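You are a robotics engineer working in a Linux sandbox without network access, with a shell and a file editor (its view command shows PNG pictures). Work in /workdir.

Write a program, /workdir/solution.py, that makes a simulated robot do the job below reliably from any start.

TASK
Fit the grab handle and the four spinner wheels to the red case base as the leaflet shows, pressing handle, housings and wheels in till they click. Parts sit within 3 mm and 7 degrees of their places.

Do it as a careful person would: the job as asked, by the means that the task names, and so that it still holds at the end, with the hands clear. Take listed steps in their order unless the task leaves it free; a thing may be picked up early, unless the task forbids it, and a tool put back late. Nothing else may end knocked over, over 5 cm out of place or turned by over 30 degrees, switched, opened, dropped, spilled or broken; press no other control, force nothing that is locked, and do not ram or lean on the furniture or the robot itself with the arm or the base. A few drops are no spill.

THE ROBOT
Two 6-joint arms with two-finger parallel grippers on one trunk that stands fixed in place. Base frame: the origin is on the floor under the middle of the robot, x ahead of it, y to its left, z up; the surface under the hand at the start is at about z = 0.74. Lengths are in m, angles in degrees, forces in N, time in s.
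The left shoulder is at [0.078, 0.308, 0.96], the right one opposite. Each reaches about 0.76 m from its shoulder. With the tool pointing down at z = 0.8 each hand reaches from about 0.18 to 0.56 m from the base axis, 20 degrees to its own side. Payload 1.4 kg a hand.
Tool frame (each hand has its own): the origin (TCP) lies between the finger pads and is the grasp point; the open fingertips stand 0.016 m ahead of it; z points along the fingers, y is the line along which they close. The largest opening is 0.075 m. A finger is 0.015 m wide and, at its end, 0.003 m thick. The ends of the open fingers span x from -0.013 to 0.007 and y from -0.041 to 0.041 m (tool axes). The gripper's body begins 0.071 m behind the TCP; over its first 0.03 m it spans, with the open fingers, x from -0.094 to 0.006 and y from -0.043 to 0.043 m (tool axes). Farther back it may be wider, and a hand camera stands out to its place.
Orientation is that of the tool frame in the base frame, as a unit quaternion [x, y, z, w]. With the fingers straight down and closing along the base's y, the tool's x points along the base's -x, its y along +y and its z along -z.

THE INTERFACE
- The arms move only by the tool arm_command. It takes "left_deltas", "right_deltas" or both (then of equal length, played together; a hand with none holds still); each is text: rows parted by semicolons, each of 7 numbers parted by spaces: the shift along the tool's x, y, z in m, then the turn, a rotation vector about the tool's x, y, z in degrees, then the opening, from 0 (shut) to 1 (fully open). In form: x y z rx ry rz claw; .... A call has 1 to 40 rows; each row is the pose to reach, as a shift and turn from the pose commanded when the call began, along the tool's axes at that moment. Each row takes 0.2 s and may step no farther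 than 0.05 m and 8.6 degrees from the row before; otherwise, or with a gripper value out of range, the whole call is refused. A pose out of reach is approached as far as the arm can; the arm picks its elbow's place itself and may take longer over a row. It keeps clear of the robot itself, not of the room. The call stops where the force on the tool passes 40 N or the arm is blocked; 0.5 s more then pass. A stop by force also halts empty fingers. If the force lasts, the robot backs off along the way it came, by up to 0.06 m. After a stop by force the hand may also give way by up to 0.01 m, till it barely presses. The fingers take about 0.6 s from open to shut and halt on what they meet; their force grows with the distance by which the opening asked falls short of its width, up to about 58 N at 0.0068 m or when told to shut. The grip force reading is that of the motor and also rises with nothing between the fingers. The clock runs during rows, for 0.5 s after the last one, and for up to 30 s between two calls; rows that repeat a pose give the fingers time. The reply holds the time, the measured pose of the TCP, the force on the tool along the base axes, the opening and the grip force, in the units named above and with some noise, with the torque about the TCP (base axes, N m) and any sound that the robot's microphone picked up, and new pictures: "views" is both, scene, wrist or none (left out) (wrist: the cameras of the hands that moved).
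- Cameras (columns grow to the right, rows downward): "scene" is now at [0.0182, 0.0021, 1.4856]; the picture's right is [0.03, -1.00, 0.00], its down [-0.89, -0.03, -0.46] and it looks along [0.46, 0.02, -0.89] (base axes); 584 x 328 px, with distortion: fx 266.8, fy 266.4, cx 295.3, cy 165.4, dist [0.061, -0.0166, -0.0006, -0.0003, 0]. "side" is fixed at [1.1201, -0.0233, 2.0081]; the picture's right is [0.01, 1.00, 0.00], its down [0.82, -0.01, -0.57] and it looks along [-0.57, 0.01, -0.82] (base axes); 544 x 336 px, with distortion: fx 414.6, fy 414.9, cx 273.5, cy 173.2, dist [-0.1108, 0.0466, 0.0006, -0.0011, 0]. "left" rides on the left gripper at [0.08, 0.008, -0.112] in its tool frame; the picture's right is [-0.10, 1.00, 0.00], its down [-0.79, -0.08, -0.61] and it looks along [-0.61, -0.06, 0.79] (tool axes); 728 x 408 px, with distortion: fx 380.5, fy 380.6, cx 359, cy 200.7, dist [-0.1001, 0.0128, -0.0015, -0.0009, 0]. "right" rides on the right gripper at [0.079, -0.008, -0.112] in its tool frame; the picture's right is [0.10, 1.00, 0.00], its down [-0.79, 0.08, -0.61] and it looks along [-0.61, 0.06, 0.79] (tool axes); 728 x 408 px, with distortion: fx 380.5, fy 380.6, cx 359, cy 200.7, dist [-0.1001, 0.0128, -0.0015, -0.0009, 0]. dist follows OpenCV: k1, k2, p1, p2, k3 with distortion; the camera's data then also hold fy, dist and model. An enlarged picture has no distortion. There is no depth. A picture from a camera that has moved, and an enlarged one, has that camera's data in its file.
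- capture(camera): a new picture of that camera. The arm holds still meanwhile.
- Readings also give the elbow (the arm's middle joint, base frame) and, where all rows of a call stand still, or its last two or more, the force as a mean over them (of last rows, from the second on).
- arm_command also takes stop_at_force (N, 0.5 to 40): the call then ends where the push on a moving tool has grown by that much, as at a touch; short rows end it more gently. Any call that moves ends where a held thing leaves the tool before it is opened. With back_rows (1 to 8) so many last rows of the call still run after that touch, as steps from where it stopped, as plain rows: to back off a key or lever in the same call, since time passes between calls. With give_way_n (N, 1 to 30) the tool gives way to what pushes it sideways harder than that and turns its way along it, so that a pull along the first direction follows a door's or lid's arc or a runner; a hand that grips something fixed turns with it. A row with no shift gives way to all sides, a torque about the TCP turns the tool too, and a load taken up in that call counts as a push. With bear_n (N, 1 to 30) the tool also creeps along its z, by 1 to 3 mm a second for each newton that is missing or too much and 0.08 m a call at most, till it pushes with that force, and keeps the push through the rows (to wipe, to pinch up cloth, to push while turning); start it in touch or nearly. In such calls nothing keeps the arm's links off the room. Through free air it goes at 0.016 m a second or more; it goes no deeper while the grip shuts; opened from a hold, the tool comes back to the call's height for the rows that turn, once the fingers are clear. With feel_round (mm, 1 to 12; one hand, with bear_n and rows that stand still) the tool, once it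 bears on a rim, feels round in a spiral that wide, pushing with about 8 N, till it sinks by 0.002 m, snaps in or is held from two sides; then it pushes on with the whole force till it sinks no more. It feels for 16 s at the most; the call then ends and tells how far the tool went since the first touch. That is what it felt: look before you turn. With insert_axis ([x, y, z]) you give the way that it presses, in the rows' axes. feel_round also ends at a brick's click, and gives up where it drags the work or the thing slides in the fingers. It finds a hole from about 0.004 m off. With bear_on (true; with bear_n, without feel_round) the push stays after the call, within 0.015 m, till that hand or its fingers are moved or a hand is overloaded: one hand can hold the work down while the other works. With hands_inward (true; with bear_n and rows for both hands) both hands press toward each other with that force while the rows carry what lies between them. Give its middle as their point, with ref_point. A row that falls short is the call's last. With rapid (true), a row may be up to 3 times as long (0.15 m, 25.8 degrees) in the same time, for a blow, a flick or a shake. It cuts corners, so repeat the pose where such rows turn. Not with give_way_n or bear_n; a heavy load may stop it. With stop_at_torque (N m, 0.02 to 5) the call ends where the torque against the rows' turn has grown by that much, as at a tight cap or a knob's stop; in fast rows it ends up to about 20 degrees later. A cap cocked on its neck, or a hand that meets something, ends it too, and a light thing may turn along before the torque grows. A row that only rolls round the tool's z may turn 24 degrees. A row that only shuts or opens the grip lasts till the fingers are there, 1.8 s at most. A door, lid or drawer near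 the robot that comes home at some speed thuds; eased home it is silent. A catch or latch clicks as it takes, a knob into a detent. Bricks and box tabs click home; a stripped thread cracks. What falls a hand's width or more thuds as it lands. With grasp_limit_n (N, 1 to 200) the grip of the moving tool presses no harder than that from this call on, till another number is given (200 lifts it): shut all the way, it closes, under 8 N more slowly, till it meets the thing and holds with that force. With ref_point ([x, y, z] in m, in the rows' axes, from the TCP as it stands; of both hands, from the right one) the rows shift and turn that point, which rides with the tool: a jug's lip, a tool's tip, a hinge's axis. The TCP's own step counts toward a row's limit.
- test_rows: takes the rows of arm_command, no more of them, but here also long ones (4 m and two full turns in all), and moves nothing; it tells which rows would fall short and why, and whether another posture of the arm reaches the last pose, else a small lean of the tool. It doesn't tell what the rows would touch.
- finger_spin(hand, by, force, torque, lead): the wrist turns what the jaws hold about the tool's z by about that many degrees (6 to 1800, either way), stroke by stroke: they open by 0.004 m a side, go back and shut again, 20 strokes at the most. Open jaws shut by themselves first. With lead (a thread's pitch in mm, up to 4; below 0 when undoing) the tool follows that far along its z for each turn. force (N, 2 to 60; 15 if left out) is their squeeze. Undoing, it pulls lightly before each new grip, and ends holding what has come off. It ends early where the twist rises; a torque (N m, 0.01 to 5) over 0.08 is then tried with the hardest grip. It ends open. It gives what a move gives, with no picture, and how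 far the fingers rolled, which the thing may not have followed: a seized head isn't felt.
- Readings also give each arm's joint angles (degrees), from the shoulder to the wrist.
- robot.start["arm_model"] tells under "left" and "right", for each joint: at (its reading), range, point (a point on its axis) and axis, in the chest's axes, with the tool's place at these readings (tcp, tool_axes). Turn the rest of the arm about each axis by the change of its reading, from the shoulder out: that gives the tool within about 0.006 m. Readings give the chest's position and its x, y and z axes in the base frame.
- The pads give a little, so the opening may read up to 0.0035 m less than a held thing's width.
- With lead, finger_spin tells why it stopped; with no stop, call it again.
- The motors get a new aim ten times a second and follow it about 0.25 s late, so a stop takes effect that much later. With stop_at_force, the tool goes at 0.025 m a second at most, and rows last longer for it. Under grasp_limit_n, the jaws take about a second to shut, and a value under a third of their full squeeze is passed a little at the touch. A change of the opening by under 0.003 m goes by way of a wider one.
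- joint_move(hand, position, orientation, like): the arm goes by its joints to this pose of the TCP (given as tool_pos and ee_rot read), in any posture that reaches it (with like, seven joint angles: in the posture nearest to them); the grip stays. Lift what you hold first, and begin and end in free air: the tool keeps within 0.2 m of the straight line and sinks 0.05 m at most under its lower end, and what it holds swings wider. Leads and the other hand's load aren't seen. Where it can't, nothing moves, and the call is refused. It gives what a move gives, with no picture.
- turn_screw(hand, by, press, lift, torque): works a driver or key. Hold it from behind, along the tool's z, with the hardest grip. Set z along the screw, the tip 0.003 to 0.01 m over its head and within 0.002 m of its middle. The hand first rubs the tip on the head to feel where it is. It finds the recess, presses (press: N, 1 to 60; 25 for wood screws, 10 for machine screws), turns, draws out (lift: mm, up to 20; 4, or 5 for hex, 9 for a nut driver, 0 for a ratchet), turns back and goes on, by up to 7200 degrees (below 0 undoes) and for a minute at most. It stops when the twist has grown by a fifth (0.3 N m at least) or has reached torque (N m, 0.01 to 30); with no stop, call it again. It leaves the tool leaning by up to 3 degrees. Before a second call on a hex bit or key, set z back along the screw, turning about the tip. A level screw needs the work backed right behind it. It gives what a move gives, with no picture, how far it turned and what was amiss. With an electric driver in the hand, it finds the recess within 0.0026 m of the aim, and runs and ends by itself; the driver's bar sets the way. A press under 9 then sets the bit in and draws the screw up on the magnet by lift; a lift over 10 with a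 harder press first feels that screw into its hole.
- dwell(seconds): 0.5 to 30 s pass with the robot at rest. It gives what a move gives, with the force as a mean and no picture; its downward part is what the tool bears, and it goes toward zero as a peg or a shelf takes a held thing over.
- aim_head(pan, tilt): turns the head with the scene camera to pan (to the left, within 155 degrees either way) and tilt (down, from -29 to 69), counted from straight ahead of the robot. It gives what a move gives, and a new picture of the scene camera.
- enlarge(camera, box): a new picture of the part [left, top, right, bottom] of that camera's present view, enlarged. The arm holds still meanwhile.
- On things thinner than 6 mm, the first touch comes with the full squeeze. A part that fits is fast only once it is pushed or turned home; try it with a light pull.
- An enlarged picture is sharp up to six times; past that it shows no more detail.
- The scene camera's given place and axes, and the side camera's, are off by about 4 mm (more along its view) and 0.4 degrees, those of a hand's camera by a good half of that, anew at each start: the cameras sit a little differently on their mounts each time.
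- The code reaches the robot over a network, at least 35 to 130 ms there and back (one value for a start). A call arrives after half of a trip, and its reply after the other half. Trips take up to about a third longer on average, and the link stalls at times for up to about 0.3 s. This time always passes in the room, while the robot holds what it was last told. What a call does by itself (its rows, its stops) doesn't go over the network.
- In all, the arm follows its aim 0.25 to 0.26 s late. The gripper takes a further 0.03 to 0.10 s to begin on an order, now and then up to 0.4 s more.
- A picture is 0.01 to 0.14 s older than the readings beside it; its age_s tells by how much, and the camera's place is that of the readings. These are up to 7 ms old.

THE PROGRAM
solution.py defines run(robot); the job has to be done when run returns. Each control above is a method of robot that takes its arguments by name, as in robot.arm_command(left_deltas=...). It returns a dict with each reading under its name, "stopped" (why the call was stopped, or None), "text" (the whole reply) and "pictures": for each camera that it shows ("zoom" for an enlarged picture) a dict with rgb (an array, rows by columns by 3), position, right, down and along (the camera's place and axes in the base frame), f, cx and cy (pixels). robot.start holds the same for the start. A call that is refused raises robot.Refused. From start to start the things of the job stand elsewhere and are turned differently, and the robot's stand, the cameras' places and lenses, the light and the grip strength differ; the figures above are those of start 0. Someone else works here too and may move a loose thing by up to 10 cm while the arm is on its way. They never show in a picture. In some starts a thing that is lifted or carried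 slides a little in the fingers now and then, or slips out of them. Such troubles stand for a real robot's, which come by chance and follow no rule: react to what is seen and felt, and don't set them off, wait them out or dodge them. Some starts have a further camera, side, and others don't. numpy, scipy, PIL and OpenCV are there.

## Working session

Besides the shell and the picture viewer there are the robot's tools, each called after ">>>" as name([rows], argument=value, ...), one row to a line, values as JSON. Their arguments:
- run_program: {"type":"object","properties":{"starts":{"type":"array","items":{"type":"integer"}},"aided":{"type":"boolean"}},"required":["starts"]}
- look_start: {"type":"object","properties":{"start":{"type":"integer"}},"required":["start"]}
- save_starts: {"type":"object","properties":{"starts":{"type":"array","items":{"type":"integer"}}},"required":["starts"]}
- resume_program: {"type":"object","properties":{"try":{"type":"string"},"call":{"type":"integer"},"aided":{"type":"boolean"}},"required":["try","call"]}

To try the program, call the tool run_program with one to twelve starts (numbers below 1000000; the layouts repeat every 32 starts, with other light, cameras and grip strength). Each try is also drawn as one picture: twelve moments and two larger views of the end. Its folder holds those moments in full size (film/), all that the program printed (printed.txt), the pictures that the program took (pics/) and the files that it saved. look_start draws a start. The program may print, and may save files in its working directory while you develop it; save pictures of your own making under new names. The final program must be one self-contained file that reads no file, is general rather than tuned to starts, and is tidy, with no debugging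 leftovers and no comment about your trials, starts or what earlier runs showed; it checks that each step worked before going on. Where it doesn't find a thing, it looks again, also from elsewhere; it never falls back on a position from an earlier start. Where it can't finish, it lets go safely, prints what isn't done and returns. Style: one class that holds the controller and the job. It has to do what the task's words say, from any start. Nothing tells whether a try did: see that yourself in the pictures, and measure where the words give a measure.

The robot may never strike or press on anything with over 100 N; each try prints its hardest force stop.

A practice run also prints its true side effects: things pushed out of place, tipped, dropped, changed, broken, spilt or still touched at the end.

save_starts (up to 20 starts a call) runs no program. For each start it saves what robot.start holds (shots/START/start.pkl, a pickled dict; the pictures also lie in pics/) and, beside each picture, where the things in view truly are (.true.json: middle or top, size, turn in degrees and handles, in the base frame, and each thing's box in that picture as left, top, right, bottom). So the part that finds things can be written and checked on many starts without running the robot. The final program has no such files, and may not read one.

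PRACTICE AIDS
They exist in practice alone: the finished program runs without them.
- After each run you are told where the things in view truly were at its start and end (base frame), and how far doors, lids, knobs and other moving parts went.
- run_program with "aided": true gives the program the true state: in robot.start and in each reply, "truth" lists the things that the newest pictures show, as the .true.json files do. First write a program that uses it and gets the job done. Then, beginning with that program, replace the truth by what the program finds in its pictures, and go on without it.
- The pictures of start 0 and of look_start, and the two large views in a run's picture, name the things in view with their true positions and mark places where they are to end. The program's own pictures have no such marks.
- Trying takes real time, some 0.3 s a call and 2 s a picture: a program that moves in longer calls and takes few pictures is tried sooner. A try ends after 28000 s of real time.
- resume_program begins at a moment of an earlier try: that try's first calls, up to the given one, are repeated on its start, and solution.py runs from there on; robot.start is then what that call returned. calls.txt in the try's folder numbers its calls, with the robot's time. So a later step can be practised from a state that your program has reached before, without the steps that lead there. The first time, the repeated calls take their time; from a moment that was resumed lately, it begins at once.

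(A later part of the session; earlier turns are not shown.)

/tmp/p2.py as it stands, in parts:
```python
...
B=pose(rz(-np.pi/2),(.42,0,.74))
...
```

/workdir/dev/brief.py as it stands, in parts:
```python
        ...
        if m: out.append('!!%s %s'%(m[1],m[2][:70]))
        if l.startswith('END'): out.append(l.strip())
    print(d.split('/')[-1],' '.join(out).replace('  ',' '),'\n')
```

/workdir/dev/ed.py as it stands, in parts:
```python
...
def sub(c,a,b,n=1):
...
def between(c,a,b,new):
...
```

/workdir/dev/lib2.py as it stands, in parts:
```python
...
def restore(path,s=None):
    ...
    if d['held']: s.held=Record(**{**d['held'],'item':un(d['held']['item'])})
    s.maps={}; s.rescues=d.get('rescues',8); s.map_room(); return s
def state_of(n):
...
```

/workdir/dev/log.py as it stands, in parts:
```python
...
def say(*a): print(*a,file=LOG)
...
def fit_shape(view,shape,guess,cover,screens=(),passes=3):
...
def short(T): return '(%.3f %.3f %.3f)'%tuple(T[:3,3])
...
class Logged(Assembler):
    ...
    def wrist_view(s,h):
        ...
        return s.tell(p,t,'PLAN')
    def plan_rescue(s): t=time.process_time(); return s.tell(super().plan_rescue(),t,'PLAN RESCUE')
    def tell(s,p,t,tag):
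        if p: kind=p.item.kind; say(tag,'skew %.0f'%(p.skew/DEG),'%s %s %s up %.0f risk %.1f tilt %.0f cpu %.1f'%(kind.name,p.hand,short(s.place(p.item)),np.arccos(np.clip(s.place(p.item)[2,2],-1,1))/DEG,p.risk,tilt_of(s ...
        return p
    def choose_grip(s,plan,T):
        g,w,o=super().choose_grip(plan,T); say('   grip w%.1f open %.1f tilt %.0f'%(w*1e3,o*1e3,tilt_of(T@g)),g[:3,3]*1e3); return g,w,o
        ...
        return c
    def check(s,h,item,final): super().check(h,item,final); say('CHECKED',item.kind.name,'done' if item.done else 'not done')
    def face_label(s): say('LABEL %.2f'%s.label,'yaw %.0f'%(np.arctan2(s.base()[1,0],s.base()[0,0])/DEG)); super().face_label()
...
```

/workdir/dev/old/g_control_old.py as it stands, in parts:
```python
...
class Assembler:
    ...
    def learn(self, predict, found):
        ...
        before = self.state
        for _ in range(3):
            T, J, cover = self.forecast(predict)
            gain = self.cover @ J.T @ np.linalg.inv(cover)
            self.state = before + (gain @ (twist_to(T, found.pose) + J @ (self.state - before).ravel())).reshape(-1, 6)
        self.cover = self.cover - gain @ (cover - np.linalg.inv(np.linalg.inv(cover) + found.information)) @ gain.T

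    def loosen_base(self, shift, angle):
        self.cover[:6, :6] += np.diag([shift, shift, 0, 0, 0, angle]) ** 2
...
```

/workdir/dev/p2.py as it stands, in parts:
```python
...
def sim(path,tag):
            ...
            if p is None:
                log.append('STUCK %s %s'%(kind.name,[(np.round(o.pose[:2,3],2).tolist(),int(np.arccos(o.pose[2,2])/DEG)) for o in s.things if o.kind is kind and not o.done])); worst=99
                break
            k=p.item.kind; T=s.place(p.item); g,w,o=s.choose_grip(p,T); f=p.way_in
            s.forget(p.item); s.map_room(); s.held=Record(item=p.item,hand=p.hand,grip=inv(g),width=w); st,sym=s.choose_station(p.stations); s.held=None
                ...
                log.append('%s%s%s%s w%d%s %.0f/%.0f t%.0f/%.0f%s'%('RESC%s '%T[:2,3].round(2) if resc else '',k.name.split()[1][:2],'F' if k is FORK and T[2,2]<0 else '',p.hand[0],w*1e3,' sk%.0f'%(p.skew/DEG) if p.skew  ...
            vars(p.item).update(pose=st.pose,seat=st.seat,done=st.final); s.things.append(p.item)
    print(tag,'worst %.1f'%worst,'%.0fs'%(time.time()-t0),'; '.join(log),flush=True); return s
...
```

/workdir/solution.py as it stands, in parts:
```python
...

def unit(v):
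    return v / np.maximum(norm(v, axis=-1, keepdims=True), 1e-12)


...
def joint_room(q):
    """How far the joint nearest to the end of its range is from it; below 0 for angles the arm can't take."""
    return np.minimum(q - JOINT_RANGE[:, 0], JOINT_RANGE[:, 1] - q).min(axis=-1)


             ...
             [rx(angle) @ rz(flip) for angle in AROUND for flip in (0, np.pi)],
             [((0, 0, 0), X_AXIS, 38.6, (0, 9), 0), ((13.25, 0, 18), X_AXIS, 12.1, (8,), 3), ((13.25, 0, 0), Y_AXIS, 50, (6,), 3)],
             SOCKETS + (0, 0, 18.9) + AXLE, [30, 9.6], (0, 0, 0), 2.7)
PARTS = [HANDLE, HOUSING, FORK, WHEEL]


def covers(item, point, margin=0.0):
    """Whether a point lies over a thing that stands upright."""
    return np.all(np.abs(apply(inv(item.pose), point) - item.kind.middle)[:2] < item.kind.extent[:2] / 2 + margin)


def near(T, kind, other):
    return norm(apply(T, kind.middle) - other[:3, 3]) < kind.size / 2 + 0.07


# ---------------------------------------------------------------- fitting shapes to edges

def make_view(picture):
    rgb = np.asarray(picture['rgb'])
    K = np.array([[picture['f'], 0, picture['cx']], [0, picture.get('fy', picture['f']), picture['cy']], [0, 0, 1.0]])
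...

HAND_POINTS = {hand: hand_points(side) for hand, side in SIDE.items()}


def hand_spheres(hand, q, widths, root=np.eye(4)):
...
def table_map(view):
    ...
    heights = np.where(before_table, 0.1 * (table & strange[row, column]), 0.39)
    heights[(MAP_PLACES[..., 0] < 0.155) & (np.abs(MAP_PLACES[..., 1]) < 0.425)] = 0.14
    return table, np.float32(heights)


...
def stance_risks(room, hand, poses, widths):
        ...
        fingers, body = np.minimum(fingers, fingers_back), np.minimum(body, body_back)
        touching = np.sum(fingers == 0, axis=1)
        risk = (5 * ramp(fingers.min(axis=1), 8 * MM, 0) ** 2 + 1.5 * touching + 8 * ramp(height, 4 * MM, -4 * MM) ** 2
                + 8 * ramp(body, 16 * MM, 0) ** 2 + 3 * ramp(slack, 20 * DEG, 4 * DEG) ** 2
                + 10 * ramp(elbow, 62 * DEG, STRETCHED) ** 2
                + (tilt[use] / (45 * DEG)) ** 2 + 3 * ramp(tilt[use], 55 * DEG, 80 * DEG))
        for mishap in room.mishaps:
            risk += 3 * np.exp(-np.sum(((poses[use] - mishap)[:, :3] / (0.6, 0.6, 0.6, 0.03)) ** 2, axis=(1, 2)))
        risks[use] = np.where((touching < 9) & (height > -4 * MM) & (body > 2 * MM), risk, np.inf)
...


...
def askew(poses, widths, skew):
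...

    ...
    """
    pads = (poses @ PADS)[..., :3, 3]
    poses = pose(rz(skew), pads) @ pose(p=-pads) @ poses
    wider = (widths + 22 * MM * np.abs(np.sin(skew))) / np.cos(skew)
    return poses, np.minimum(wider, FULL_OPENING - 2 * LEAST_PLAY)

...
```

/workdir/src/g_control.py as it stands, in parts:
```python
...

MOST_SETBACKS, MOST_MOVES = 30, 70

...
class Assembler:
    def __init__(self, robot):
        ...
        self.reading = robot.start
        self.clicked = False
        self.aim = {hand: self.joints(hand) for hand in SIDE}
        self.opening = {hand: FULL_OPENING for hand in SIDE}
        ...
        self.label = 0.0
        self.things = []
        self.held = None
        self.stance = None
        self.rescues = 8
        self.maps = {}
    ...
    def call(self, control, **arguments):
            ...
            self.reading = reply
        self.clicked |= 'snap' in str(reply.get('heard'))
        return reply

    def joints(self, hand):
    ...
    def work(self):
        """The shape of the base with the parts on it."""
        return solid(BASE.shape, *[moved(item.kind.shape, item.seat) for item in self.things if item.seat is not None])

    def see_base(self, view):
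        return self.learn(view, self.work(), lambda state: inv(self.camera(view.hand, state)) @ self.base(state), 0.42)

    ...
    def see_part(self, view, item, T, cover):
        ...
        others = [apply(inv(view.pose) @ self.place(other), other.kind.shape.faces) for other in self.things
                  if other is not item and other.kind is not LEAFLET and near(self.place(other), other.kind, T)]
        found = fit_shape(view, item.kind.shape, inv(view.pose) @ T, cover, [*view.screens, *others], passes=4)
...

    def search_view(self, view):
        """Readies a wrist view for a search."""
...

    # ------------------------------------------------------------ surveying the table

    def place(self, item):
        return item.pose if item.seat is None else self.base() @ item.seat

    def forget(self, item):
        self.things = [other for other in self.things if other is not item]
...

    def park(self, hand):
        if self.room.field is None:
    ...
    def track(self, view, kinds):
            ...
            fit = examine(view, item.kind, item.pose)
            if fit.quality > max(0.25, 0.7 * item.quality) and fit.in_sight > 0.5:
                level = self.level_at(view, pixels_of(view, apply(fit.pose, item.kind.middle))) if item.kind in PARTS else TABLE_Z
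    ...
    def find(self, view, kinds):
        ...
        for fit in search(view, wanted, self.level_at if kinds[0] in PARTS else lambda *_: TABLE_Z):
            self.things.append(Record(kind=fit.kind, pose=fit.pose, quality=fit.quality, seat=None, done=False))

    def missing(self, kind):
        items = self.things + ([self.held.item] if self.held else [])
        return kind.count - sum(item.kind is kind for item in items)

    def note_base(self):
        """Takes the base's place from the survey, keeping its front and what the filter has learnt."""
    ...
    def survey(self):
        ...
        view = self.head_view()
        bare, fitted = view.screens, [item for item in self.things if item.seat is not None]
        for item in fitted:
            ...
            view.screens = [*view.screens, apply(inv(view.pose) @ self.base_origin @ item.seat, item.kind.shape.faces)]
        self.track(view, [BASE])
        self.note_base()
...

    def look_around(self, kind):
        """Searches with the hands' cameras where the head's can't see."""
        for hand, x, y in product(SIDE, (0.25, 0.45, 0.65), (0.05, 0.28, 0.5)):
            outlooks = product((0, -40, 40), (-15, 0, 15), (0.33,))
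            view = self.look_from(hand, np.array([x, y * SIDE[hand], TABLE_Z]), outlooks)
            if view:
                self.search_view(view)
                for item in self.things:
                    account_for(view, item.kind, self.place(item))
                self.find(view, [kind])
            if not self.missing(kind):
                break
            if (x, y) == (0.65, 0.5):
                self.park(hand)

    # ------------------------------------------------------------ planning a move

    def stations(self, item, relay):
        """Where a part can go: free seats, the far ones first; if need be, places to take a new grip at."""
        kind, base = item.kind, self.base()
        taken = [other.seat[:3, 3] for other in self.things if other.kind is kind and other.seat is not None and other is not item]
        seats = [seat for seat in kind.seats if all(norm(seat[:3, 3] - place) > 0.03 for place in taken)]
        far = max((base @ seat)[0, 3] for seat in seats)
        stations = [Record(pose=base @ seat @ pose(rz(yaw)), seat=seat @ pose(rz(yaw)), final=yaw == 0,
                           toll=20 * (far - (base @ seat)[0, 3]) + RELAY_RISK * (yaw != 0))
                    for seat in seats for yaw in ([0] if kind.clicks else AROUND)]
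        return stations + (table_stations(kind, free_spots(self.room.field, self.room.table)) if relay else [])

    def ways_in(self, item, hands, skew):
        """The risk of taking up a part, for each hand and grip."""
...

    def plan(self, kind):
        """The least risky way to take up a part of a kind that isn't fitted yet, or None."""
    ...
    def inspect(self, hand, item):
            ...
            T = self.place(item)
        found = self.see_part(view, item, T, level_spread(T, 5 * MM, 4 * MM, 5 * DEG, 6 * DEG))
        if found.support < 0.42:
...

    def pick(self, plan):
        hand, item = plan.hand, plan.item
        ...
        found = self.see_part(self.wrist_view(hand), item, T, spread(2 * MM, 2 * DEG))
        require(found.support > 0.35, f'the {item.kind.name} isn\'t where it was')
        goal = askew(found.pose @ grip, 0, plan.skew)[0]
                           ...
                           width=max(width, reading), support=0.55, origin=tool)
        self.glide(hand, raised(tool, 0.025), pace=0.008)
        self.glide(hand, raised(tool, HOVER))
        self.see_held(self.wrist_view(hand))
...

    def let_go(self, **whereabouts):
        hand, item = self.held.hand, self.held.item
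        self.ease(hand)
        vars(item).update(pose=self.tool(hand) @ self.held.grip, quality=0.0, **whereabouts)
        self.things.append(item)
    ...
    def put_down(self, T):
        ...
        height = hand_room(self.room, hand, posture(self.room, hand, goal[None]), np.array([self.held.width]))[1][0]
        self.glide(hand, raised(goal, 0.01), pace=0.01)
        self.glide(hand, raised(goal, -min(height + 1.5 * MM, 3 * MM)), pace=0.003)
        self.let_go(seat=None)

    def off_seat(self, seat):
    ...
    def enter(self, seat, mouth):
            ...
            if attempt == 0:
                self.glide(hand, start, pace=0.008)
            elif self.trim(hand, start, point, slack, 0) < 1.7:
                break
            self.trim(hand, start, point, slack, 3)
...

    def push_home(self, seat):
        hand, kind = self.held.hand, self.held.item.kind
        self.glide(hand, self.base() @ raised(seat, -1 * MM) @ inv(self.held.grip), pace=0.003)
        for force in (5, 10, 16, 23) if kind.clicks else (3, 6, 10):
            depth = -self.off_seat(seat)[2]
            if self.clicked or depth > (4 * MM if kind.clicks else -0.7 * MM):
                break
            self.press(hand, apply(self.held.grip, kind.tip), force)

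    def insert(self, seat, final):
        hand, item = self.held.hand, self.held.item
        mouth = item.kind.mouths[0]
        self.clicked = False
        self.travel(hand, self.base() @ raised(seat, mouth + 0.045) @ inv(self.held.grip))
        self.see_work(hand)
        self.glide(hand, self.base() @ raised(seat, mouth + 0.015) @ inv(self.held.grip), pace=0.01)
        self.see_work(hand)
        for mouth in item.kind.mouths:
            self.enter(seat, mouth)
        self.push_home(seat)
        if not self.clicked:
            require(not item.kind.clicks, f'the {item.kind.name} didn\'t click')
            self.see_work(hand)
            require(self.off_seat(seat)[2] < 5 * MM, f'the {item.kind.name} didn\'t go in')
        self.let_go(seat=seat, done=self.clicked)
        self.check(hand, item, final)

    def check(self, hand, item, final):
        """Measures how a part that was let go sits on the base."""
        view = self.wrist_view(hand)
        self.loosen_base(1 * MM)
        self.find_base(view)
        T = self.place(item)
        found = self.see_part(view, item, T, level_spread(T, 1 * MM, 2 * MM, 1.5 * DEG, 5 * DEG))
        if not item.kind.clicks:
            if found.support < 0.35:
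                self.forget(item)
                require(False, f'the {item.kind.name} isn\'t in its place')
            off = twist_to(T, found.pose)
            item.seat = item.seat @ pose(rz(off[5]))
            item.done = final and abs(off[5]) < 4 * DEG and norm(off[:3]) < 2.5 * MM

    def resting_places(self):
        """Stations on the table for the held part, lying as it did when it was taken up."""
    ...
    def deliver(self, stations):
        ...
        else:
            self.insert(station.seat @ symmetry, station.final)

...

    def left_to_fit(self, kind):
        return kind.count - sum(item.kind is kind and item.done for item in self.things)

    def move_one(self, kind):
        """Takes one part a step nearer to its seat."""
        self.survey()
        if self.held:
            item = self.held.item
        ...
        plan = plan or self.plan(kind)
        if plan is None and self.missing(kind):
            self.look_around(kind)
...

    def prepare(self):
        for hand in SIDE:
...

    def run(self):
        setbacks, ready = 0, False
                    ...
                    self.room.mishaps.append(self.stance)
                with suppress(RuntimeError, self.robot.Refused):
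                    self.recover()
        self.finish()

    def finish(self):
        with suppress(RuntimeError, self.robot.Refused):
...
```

```bash
cd /workdir; rm -rf dev/src_014; cp -r src dev/src_014; PYTHONPATH=dev python3 - <<'E'
from ed import *
# geometry
sub('a','''def unit(v):''','''def turned_about(T, point, yaw):
    """A pose turned about the upright through a point."""
    return pose(rz(yaw), point) @ pose(p=-point) @ T


def yaw_between(A, B):
    return rotvec(B[:3, :3] @ A[:3, :3].T)[2]


def unit(v):''')
sub('a','''    """How far the joint nearest to the end of its range is from it; below 0 for angles the arm can't take."""
    return np.minimum(q - JOINT_RANGE[:, 0], JOINT_RANGE[:, 1] - q).min(axis=-1)''','''    """How far the joint nearest to the end of its range is from it; below 0 for angles the arm can't take."""
    return np.minimum(q - JOINT_RANGE[:, 0], JOINT_RANGE[:, 1] - q).min(axis=-1)''')
# things
sub('c','''PARTS = [HANDLE, HOUSING, FORK, WHEEL]
''','''PARTS = [HANDLE, HOUSING, FORK, WHEEL]
SWIVELLING = [FORK, WHEEL]

# The five places on the base where parts are stacked, and what goes on each from the bottom up.
STACK_PLACES = np.vstack([HOUSING.seats, HANDLE.seats])[:, :3, 3]
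STACK_KINDS = [[HOUSING, FORK, WHEEL]] * 4 + [[HANDLE]]


def stack_of(T):
    """The stack nearest to a pose in the base's axes."""
    return norm(STACK_PLACES[:, :2] - T[:2, 3], axis=1).argmin()


def swivelled(seat, yaw):
    return turned_about(seat, STACK_PLACES[stack_of(seat)], yaw)
''')
sub('c','((13.25, 0, 18), X_AXIS, 12.1, (8,), 3)','((13.25, 0, 18), X_AXIS, 12.1, (8,), 5)')
# planning
sub('f','''    pads = (poses @ PADS)[..., :3, 3]
    poses = pose(rz(skew), pads) @ pose(p=-pads) @ poses
''','''    poses = turned_about(poses, (poses @ PADS)[..., :3, 3], skew)
''')
sub('f','''heights[(MAP_PLACES[..., 0] < 0.155) & (np.abs(MAP_PLACES[..., 1]) < 0.425)] = 0.14''','''heights[(MAP_PLACES[..., 0] < 0.172) & (np.abs(MAP_PLACES[..., 1]) < 0.45)] = 0.135''')
sub('f','''HAND_POINTS = {hand: hand_points(side) for hand, side in SIDE.items()}
''','''HAND_POINTS = {hand: hand_points(side) for hand, side in SIDE.items()}
LINE_OF_SIGHT = np.linspace((25, 0, -20), (70, 0, -95), 7) * MM
''')
sub('f','''        touching = np.sum(fingers == 0, axis=1)
''','''        touching = np.sum(fingers == 0, axis=1)
        outlook = clearance(room.field, apply(poses[use], LINE_OF_SIGHT)).min(axis=1)
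''')
sub('f','''                + 10 * ramp(elbow, 62 * DEG, STRETCHED) ** 2
                + (tilt[use] / (45 * DEG)) ** 2 + 3 * ramp(tilt[use], 55 * DEG, 80 * DEG))''','''                + 10 * ramp(elbow, 62 * DEG, STRETCHED) ** 2 + 3 * ramp(outlook, 8 * MM, 0)
                + (tilt[use] / (45 * DEG)) ** 2 + 8 * ramp(tilt[use], 57 * DEG, 80 * DEG))''')
sub('f','risk += 3 * np.exp(','risk += 4 * np.exp(')
sub('f','3 * ramp(slack, 20 * DEG, 4 * DEG) ** 2','5 * ramp(slack, 20 * DEG, 4 * DEG) ** 2')
# control
sub('g','MOST_SETBACKS, MOST_MOVES = 30, 70','MOST_MOVES, MOST_SETBACKS_IN_A_ROW = 80, 10')
sub('g','''        self.clicked = False
        self.aim =''','''        self.aim =''')
sub('g','''        self.things = []
        self.held = None''','''        self.things = []
        self.clicks = np.zeros(len(STACK_PLACES), int)
        self.swivels = np.zeros(len(STACK_PLACES))
        self.held = None''')
sub('g','''        self.clicked |= 'snap' in str(reply.get('heard'))
        return reply
''','''        self.count_clicks(str(reply.get('heard')))
        return reply

    def count_clicks(self, heard):
        """Books catches that snap in or pop out to the stack that a hand is nearest to."""
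        change = heard.count('snap') - heard.count('pop')
        if change and self.base_origin is not None:
            tool = min((inv(self.base()) @ self.tool(hand) for hand in SIDE), key=lambda T: norm(T[:3, 3]))
            self.clicks[stack_of(tool)] = max(self.clicks[stack_of(tool)] + change, 0)
''')
sub('g','''        return solid(BASE.shape, *[moved(item.kind.shape, item.seat) for item in self.things if item.seat is not None])''',
 '''        return solid(BASE.shape, *[moved(item.kind.shape, self.seat_of(item)) for item in self.seated()])''')
sub('g','lambda state: inv(self.camera(view.hand, state)) @ self.base(state), 0.42)','lambda state: inv(self.camera(view.hand, state)) @ self.base(state), 0.38)')
sub('g','''                  if other is not item and other.kind is not LEAFLET and near(self.place(other), other.kind, T)]''','''                  if other is not item and other.kind is not LEAFLET]''')
between('g','    def search_view(self, view):','    def forget(self, item):','''    def search_anew(self, view, kind):
        """Looks for the loose parts of a kind in a wrist view, setting aside what was known of those in its middle."""
        prepare_search(view, silhouette(view, view.fingers, self.tool(view.hand)))
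        for item in self.things:
            central = np.all(np.abs(pixels_of(view, item.pose[:3, 3]) / view.size - 0.5) < 0.4)
            if item.kind is kind and item.seat is None and central:
                self.forget(item)
            else:
                account_for(view, item.kind, self.place(item))
        self.find(view, [kind])

    # ------------------------------------------------------------ what is where

    def seated(self, stack=None):
        """The parts on the base, or on one of its stacks, from the bottom up."""
        parts = [item for item in self.things if item.seat is not None and stack in (None, stack_of(item.seat))]
        return sorted(parts, key=lambda item: item.seat[2, 3])

    def swivel_of(self, item):
        return self.swivels[stack_of(item.seat)] * (item.kind in SWIVELLING)

    def seat_of(self, item):
        return swivelled(item.seat, self.swivel_of(item))

    def note_swivel(self, item, yaw):
        if item.kind in SWIVELLING:
            self.swivels[stack_of(item.seat)] = (yaw + np.pi) % (2 * np.pi) - np.pi

    def place(self, item):
        return item.pose if item.seat is None else self.base() @ self.seat_of(item)

    def clicks_owed(self, stack):
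        return sum(item.kind.clicks for item in self.seated(stack)) - self.clicks[stack]

    def fitted(self, item):
        """Whether a part needs no more work. The top part of a stack answers for those under it."""
        if item.seat is None:
            return False
        stack = stack_of(item.seat)
        return item is not self.seated(stack)[-1] or self.clicks_owed(stack) <= 0 and abs(self.swivel_of(item)) < 4 * DEG

    def left_to_fit(self, kind):
        return kind.count - sum(item.kind is kind and self.fitted(item) for item in self.things)

    def missing(self, kind):
        items = self.things + ([self.held.item] if self.held else [])
        return kind.count - sum(item.kind is kind for item in items)

''')
sub('g','''    def missing(self, kind):
        items = self.things + ([self.held.item] if self.held else [])
        return kind.count - sum(item.kind is kind for item in items)

    def note_base''','''    def shows_seated(self, view, base, item, swivels):
        """Whether the head's view shows a part on its seat at one of some swivels; the base's pose is the view's."""
        others = [BASE.shape, *[moved(other.kind.shape, self.seat_of(other)) for other in self.seated() if other is not item]]
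        screens, fits = [apply(base, solid(*others).faces)], []
        for swivel in swivels if item.kind in SWIVELLING else [0]:
            T = swivelled(item.seat, swivel)
            found = fit_shape(view, item.kind.shape, base @ T, level_spread(T, 0.7 * MM, 1.5 * MM, 1 * DEG, 4 * DEG), screens)
            fits.append((found.support, swivel + yaw_between(T, inv(base) @ found.pose)))
        support, swivel = max(fits)
        if support > 0.28 and abs(swivel - self.swivel_of(item)) > (4.5 if item.kind is WHEEL else 9) * DEG:
            self.note_swivel(item, swivel)
        return support > 0.28

    def audit(self, view):
        """Checks that the top part of each stack is still there, and whether a missing part sits on it."""
        base = fit_shape(view, self.work(), inv(view.pose) @ self.base_origin, resting_spread(BASE, self.base_origin), view.screens)
        for stack, kinds in enumerate(STACK_KINDS):
            column = pixels_of(view, apply(self.base_origin, STACK_PLACES[stack] + np.outer((0, 0.07), Z_AXIS)))
            if base.support < 0.28 or view.veiled[widened(filled([column], view.size), 41)].any():
                continue
            parts, shows = self.seated(stack), partial(self.shows_seated, view, base.pose)
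            if parts and not (shows(parts[-1], [self.swivel_of(parts[-1])]) or shows(parts[-1], AROUND)):
                self.forget(parts[-1])
            elif len(parts) < len(kinds) and self.missing(kinds[len(parts)]):
                seat = kinds[len(parts)].seats[stack % 4]
                item = Record(kind=kinds[len(parts)], pose=self.base() @ seat, quality=0.0, seat=seat)
                if shows(item, AROUND):
                    self.things.append(item)

    def note_base''')
sub('g','''    def park(self, hand):''','''    # ------------------------------------------------------------ surveying the table

    def park(self, hand):''')
sub('g','quality=fit.quality, seat=None, done=False))','quality=fit.quality, seat=None))')
sub('g','fit.quality > max(0.25, 0.7 * item.quality)','fit.quality > max(0.2, 0.7 * item.quality)')
between('g','        bare, fitted = view.screens','        self.track(view, [BASE])','''        if self.seated():
            self.audit(view)
        bare = view.screens
        for item in self.seated():
            T = self.base_origin @ self.seat_of(item)
            account_for(view, item.kind, T)
            view.screens = [*view.screens, apply(inv(view.pose) @ T, item.kind.shape.faces)]
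''')
between('g','    def look_around(self, kind):','    # ------------------------------------------------------------ planning a move','''    def look_around(self, kind):
        """Looks with the hands' cameras at the loose parts of a kind, and for missing ones where the head's can't see."""
        places = [item.pose[:2, 3] for item in self.things if item.kind is kind and item.seat is None]
        blind = [(x, y * side) for side, x, y in product((1, -1), (0.22, 0.45, 0.68), (0.05, 0.28, 0.5))]
        for k, (x, y) in enumerate(places + blind):
            hand, other = sorted(SIDE, key=lambda hand: -y * SIDE[hand])
            if k < len(places) or self.missing(kind):
                self.park(other)
                view = self.look_from(hand, np.array([x, y, TABLE_Z]), product((0, -40, 40), (0, -15, 15, 30), (0.3, 0.36)))
                if view:
                    self.search_anew(view, kind)
        for hand in SIDE:
            self.park(hand)

''')
between('g','    def stations(self, item, relay):','    def ways_in(','''    def stations(self, item, relay):
        """Where a part can go: free seats, the far ones first; if need be, places to take a new grip at."""
        kind, base = item.kind, self.base()
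        taken = [stack_of(other.seat) for other in self.seated() if other.kind is kind and other is not item]
        seats = [seat for seat in kind.seats if stack_of(seat) not in taken]
        far = max((base @ seat)[0, 3] for seat in seats)
        stations = [Record(pose=base @ swivelled(seat, swivel), seat=seat, swivel=swivel, final=swivel == 0,
                           toll=20 * (far - (base @ seat)[0, 3]) + RELAY_RISK * (swivel != 0))
                    for seat in seats for swivel in (AROUND if kind is FORK else [0])]
        return stations + (table_stations(kind, free_spots(self.room.field, self.room.table)) if relay else [])

''')
between('g','    def plan(self, kind):','    def plan_rescue(','''    def plan_in_place(self, item):
        """The best way to grip a seated part so as to press it home, and to swivel it toward where it should point."""
        swivel = self.swivel_of(item) - np.clip(self.swivel_of(item), -MOST_SWIVEL, MOST_SWIVEL)
        goal, grips = self.base() @ swivelled(item.seat, swivel), item.kind.grips
        plan = self.plan_for(item, None, grips.risks + weigh(self.map_room(leaving=item), SIDE, goal[None], grips)[0])
        plan.swivel = swivel
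        return plan

    def plan_move(self, item, relay):
        if item.seat is not None and (item.kind.clicks or abs(self.swivel_of(item)) < MOST_SWIVEL):
            return self.plan_in_place(item)
        room, grips = self.map_room(leaving=item), item.kind.grips
        stations = self.stations(item, relay)
        return self.plan_for(item, stations, grips.risks + plan_ahead(room, grips, stations))

    def plan(self, kind):
        """The least risky way to take up a part of a kind that isn't fitted yet, or None."""
        items = [item for item in self.things if item.kind is kind and not self.fitted(item)]
        best = Record(risk=np.inf)
        for relay, item in product((False, True), sorted(items, key=lambda item: item.seat is None)):
            if best.risk > FAIR_RISK * (1 + relay):
                best = min(best, self.plan_move(item, relay), key=lambda plan: plan.risk)
        return best if np.isfinite(best.risk) else None

''')
sub('f','''SKEWS = ''','''MOST_SWIVEL = 35 * DEG
SKEWS = ''')
between('g','        found = self.see_part(view, item, T, level_spread(T, 5 * MM, 4 * MM','    def choose_grip(','''        for shift in (5 * MM, 12 * MM):
            found = self.see_part(view, item, T, level_spread(T, shift, 4 * MM, 5 * DEG, 6 * DEG))
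            if found.support > 0.42:
                break
        if found.support < 0.35 and item.seat is None:
            self.search_anew(view, item.kind)
        require(found.support >= 0.35, f'the {item.kind.name} isn\\'t where it was')
        return found.pose

''')
sub('g','    def pick(self, plan):','    def grasp(self, plan):')
sub('g','require(found.support > 0.35, f','require(found.support > 0.3, f')
sub('g','''        self.glide(hand, raised(tool, 0.025), pace=0.008)
''','''
    def lift(self):
        hand, tool = self.held.hand, self.tool(self.held.hand)
        self.glide(hand, raised(tool, 0.025), pace=0.008)
''')
sub('g','''    def let_go(self, **whereabouts):''','''    def let_go(self, seat):''')
sub('g','''        vars(item).update(pose=self.tool(hand) @ self.held.grip, quality=0.0, **whereabouts)''','''        item.pose, item.quality, item.seat = self.tool(hand) @ self.held.grip, 0.0, seat''')
sub('g','''        self.glide(hand, raised(goal, 0.01), pace=0.01)
        self.glide(hand, raised(goal, -min(height + 1.5 * MM, 3 * MM)), pace=0.003)
        self.let_go(seat=None)''','''        self.glide(hand, raised(goal, 0.01), pace=0.01)
        require(self.trim(hand, raised(goal, 0.01), np.zeros(3), spread(3 * MM, 3 * DEG), 1) < 3, 'can\\'t get down to the table')
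        self.glide(hand, raised(goal, -min(height + 1.5 * MM, 3 * MM)), pace=0.003)
        self.let_go(None)''')
sub('g','''                self.glide(hand, start, pace=0.008)
            elif''','''                self.glide(hand, start, pace=0.008)
                require(self.off_seat(seat)[2] < mouth + 12 * MM, f'the {self.held.item.kind.name} is held up on its way in')
            elif''')
between('g','    def push_home(self, seat):','    def resting_places(','''    def push_home(self, seat):
        """Presses the held part down till it, and whatever has come loose under it, has clicked."""
        hand, kind = self.held.hand, self.held.item.kind

        def owed():
            return self.clicks_owed(stack_of(seat)) + kind.clicks > 0
        self.glide(hand, self.base() @ raised(seat, -1 * MM) @ inv(self.held.grip), pace=0.003)
        for force in (5, 10, 16, 23) if owed() else (3, 6, 10):
            height = self.off_seat(seat)[2]
            if height < -4.5 * MM or not owed() and (kind.clicks or height < 0.7 * MM):
                break
            self.press(hand, apply(self.held.grip, kind.tip), force)
        require(not (kind.clicks and owed()), f'the {kind.name} didn\\'t click')
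        if not kind.clicks:
            self.see_work(hand)
        require(self.off_seat(seat)[2] < 5 * MM, f'the {kind.name} didn\\'t go in')

    def settle(self, seat, swivel):
        """Pushes the held part home, lets it go and measures how it sits."""
        hand, item = self.held.hand, self.held.item
        self.push_home(swivelled(seat, swivel))
        self.let_go(seat)
        self.note_swivel(item, swivel)
        view = self.wrist_view(hand)
        self.loosen_base(1 * MM)
        self.find_base(view)
        T = self.place(item)
        found = self.see_part(view, item, T, level_spread(T, 1 * MM, 2 * MM, 1.5 * DEG, 5 * DEG))
        require(found.support > 0.3, f'can\\'t see the {item.kind.name} in its place')
        self.note_swivel(item, swivel + yaw_between(T, found.pose))

    def insert(self, seat, swivel):
        hand, kind, goal = self.held.hand, self.held.item.kind, swivelled(seat, swivel)
        self.travel(hand, self.base() @ raised(goal, kind.mouths[0] + 0.045) @ inv(self.held.grip))
        self.see_work(hand)
        self.glide(hand, self.base() @ raised(goal, kind.mouths[0] + 0.015) @ inv(self.held.grip), pace=0.01)
        self.see_work(hand)
        for mouth in kind.mouths:
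            self.enter(goal, mouth)
        self.settle(seat, swivel)

''')
sub('g','self.insert(station.seat @ symmetry, station.final)','self.insert(station.seat @ symmetry, station.swivel)')
sub('g','''    def left_to_fit(self, kind):
        return kind.count - sum(item.kind is kind and item.done for item in self.things)

    def move_one''','''    def move_one''')
between('g','        if plan is None and self.missing(kind):','    def prepare(self):','''        if plan is None:
            self.look_around(kind)
            plan = self.plan(kind)
        require(plan, f'no {kind.name} is in sight and within reach')
        self.grasp(plan)
        if plan.stations is None:
            self.see_work(plan.hand)
            self.settle(plan.item.seat, plan.swivel)
        else:
            self.lift()
            self.deliver(plan.stations)

''')
sub('g','''    def move_one(self, kind):
        """Takes one part a step nearer to its seat."""
        self.survey()
        if self.held:''','''    def move_one(self, kind):
        """Takes one part a step nearer to its seat."""
        if self.held:''')
between('g','    def run(self):','    def finish(self):','''    def due(self):
        """The kind of part that is to be fitted next, or None."""
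        return next((kind for kind in PARTS if self.left_to_fit(kind)), None)

    def run(self):
        setbacks, ready = 0, False
        for _ in range(MOST_MOVES):
            try:
                self.stance = None
                if not ready:
                    self.prepare()
                    ready = True
                self.survey()
                if self.due() is None:
                    break
                self.move_one(self.due())
                setbacks = 0
            except (RuntimeError, self.robot.Refused) as trouble:
                print('Setback:', trouble)
                setbacks += 1
                if self.stance is not None:
                    self.room.mishaps.append(self.stance)
                with suppress(RuntimeError, self.robot.Refused):
                    self.recover()
                if setbacks == MOST_SETBACKS_IN_A_ROW:
                    break
        self.finish()

''')
sub('g','''        with suppress(RuntimeError, self.robot.Refused):
            if self.held:
                self.held.support = 0
                self.deliver([])
''','''        for _ in range(3):
            with suppress(RuntimeError, self.robot.Refused):
                if self.held:
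                    self.held.support = 0
                    self.room.mishaps += [self.stance] * (self.stance is not None)
                    self.deliver([])
''')
# dev tools
sub('dev/log.py',"def check(s,h,item,final): super().check(h,item,final); say('CHECKED',item.kind.name,'done' if item.done else 'not done')",
"""def settle(s,seat,sw): item=s.held.item; super().settle(seat,sw); say('CHECKED',item.kind.name,'done' if s.fitted(item) else 'not done','swivel %.1f'%(s.swivel_of(item)/DEG),s.clicks)
    def audit(s,v):
        b=[(id(i),i.kind.name) for i in s.seated()]; sw=s.swivels.copy(); super().audit(v); a=[(id(i),i.kind.name) for i in s.seated()]
        if a!=b or (sw!=s.swivels).any(): say('AUDIT lost',[x[1] for x in b if x not in a],'gained',[x[1] for x in a if x not in b],(s.swivels-sw)/DEG)
    def search_anew(s,v,k): super().search_anew(v,k); say('   ANEW',k.name,[(short(i.pose),round(i.quality,2)) for i in s.things if i.kind is k and i.seat is None])""")
sub('dev/log.py',"say(tag,'skew %.0f'%(p.skew/DEG),","say(tag,'skew %.0f'%(p.skew/DEG if p.stations is not None else 99),")
sub('dev/brief.py',"        if l.startswith('END')","        if l.startswith('AUDIT') or 'HEARD' in l and l.split()[1]!='snap': out.append('{%s}'%' '.join(l.split()))\n        if l.startswith('END')")
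sub('dev/lib2.py',"s.maps={}; s.rescues","s.clicks=d.get('clicks',np.zeros(5,int)); s.swivels=d.get('swivels',np.zeros(5)); s.maps={}; s.rescues")
sub('dev/p2.py',"and not o.done]","and not s.fitted(o)]")
sub('dev/p2.py',"            k=p.item.kind;","            if p.stations is None: s.note_swivel(p.item,p.swivel); log.append('inplace %.0f'%p.risk); continue\n            k=p.item.kind;")
sub('dev/p2.py',"vars(p.item).update(pose=st.pose,seat=st.seat,done=st.final); s.things.append(p.item)","vars(p.item).update(pose=st.pose,seat=st.seat); s.things.append(p.item)\n            if st.seat is not None: s.note_swivel(p.item,st.swivel); s.clicks[stack_of(st.seat)]+=k.clicks")
E
grep -n "done\|clicked\|search_view\|\.final" src/g_control.py; python3 dev/build.py debug; python3 -m pyflakes solution.py 2>&1 | head; dev/both.sh dev/p2.py "0 3 4 6 7 9" "11 12 13 14 15"
```

```text
721:        """Presses the held part down till it, and whatever has come loose under it, has clicked."""
865:        undone = [f'{self.left_to_fit(kind)} x {kind.name}' for kind in PARTS if self.left_to_fit(kind)]
866:        print('Not fitted: ' + ', '.join(undone) if undone else 'All parts are fitted.')
1962 lines
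python3.13: No module named pyflakes
0 worst 4.8 31s fol w13 2/0 t35/30>hou; fol w13 0/0 t15/15; fol w13 4/3 t8/60; fol w13 0/0 t20/22>tab; fol w13 0/1 t23/45; foFl w10 1/0 t23/21>tab; foFr w24 5/3 t45/60
3 worst 5.7 30s har w22 6/3 t1/0; fol w13 0/1 t21/45>hou; fol w13 1/0 t15/15; fol w13 0/3 t9/60>hou; inplace 0; fol w29 0/0 t14/15>tab; fol w13 1/0 t38/30; foFl w24 5/1 t16/15>tab; foFr w24 4/3 t45/60
4 worst 11.6 27s RESC[ 0.6  -0.04] whr w12 2/0 t39/0>tab; RESC[0.62 0.12] fol w29 4/1 t43/40>tab; hol w54 1/6 t44/45; fol w13 1/0 t39/30>hou; fol w13 0/0 t30/30; fol w13 0/3 t8/60; fol w13 1/1 t23/45>hou; for w13 0/0 t30/30; fol w13 7/0 t24/30>hou; fol w13 0/0 t15/15; whr w38 0/12 t0/60
6 worst 45.9 41s RESC[0.68 0.13] fol w29 sk20 46/5 t29/29>tab; hol w54 1/7 t46/45; fol w13 0/1 t23/45; fol w13 0/1 t23/45; fol w13 2/2 t25/45>hou; inplace 0; foFl w10 4/4 t61/37>tab; for w13 0/0 t7/7>tab; for w13 0/1 t23/45; whr w50 1/1 t47/45>tab
7 worst 17.3 45s RESC[0.24 0.13] fol w29 6/0 t6/7>tab; har w22 sk-35 17/1 t45/45; fol w13 1/0 t38/30>hou; fol w13 0/0 t15/15; fol w13 4/1 t33/45>hou; inplace 0; foFl w10 1/0 t28/29>tab; foFr w24 4/3 t45/60; foFl w24 sk62 17/3 t46/60
9 worst 99.0 28s fol w13 0/1 t20/45; fol w13 1/0 t36/30; fol w13 1/3 t8/60>hou; inplace 1; foFl w10 2/1 t31/33>tab; foFl w24 1/9 t30/75>hou; inplace 3; whr w50 1/1 t45/45>tab; STUCK twin wheel [([0.74, -0.12], 92)]
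11 worst 8.3 50s hol w54 8/2 t15/15; for w13 7/1 t24/45>hou; for w13 0/0 t15/15; fol w13 0/0 t20/22>tab; fol w13 0/1 t23/45; fol w29 1/0 t13/16>tab; fol w13 0/1 t23/45>hou; fol w13 0/0 t0/0; foFl w10 0/0 t1/0>tab; foFl w24 4/4 t45/60>hou; inplace 0
12 worst 9.0 41s RESC[ 0.62 -0.04] whr w38 1/0 t41/0>tab; RESC[0.63 0.07] fol w29 3/2 t28/28>tab; fol w13 1/0 t39/30>hou; fol w13 0/0 t15/15; for w13 0/1 t23/45; fol w13 0/9 t8/75; foFl w10 0/3 t21/21>tab; foFl w24 4/3 t45/60; whr w12 2/0 t56/0>tab
13 worst 12.5 50s RESC[0.56 0.08] fol w13 4/0 t23/23>tab; for w13 0/3 t8/60; foFl w24 3/4 t44/60; foFl w10 0/0 t31/32>tab; foFr w24 7/3 t45/60; fol w29 13/7 t44/43>tab; fol w13 1/0 t38/30; whr w50 1/4 t44/45>tab
14 worst 3.5 31s fol w13 0/3 t24/45; fol w10 0/0 t20/22>tab; fol w13 0/2 t23/45; foFl w24 3/3 t43/60>hou; for w13 0/0 t15/15; foFl w10 3/4 t61/37>tab; fol w13 0/1 t23/45
15 worst 5.8 15s hol w54 6/3 t14/15; fol w13 1/1 t22/45>hou; for w13 0/1 t30/30; fol w13 0/3 t5/60>hou; fol w24 0/0 t15/15; fol w13 1/1 t39/37>tab; fol w13 0/1 t23/45>hou; fol w13 0/0 t0/0
```

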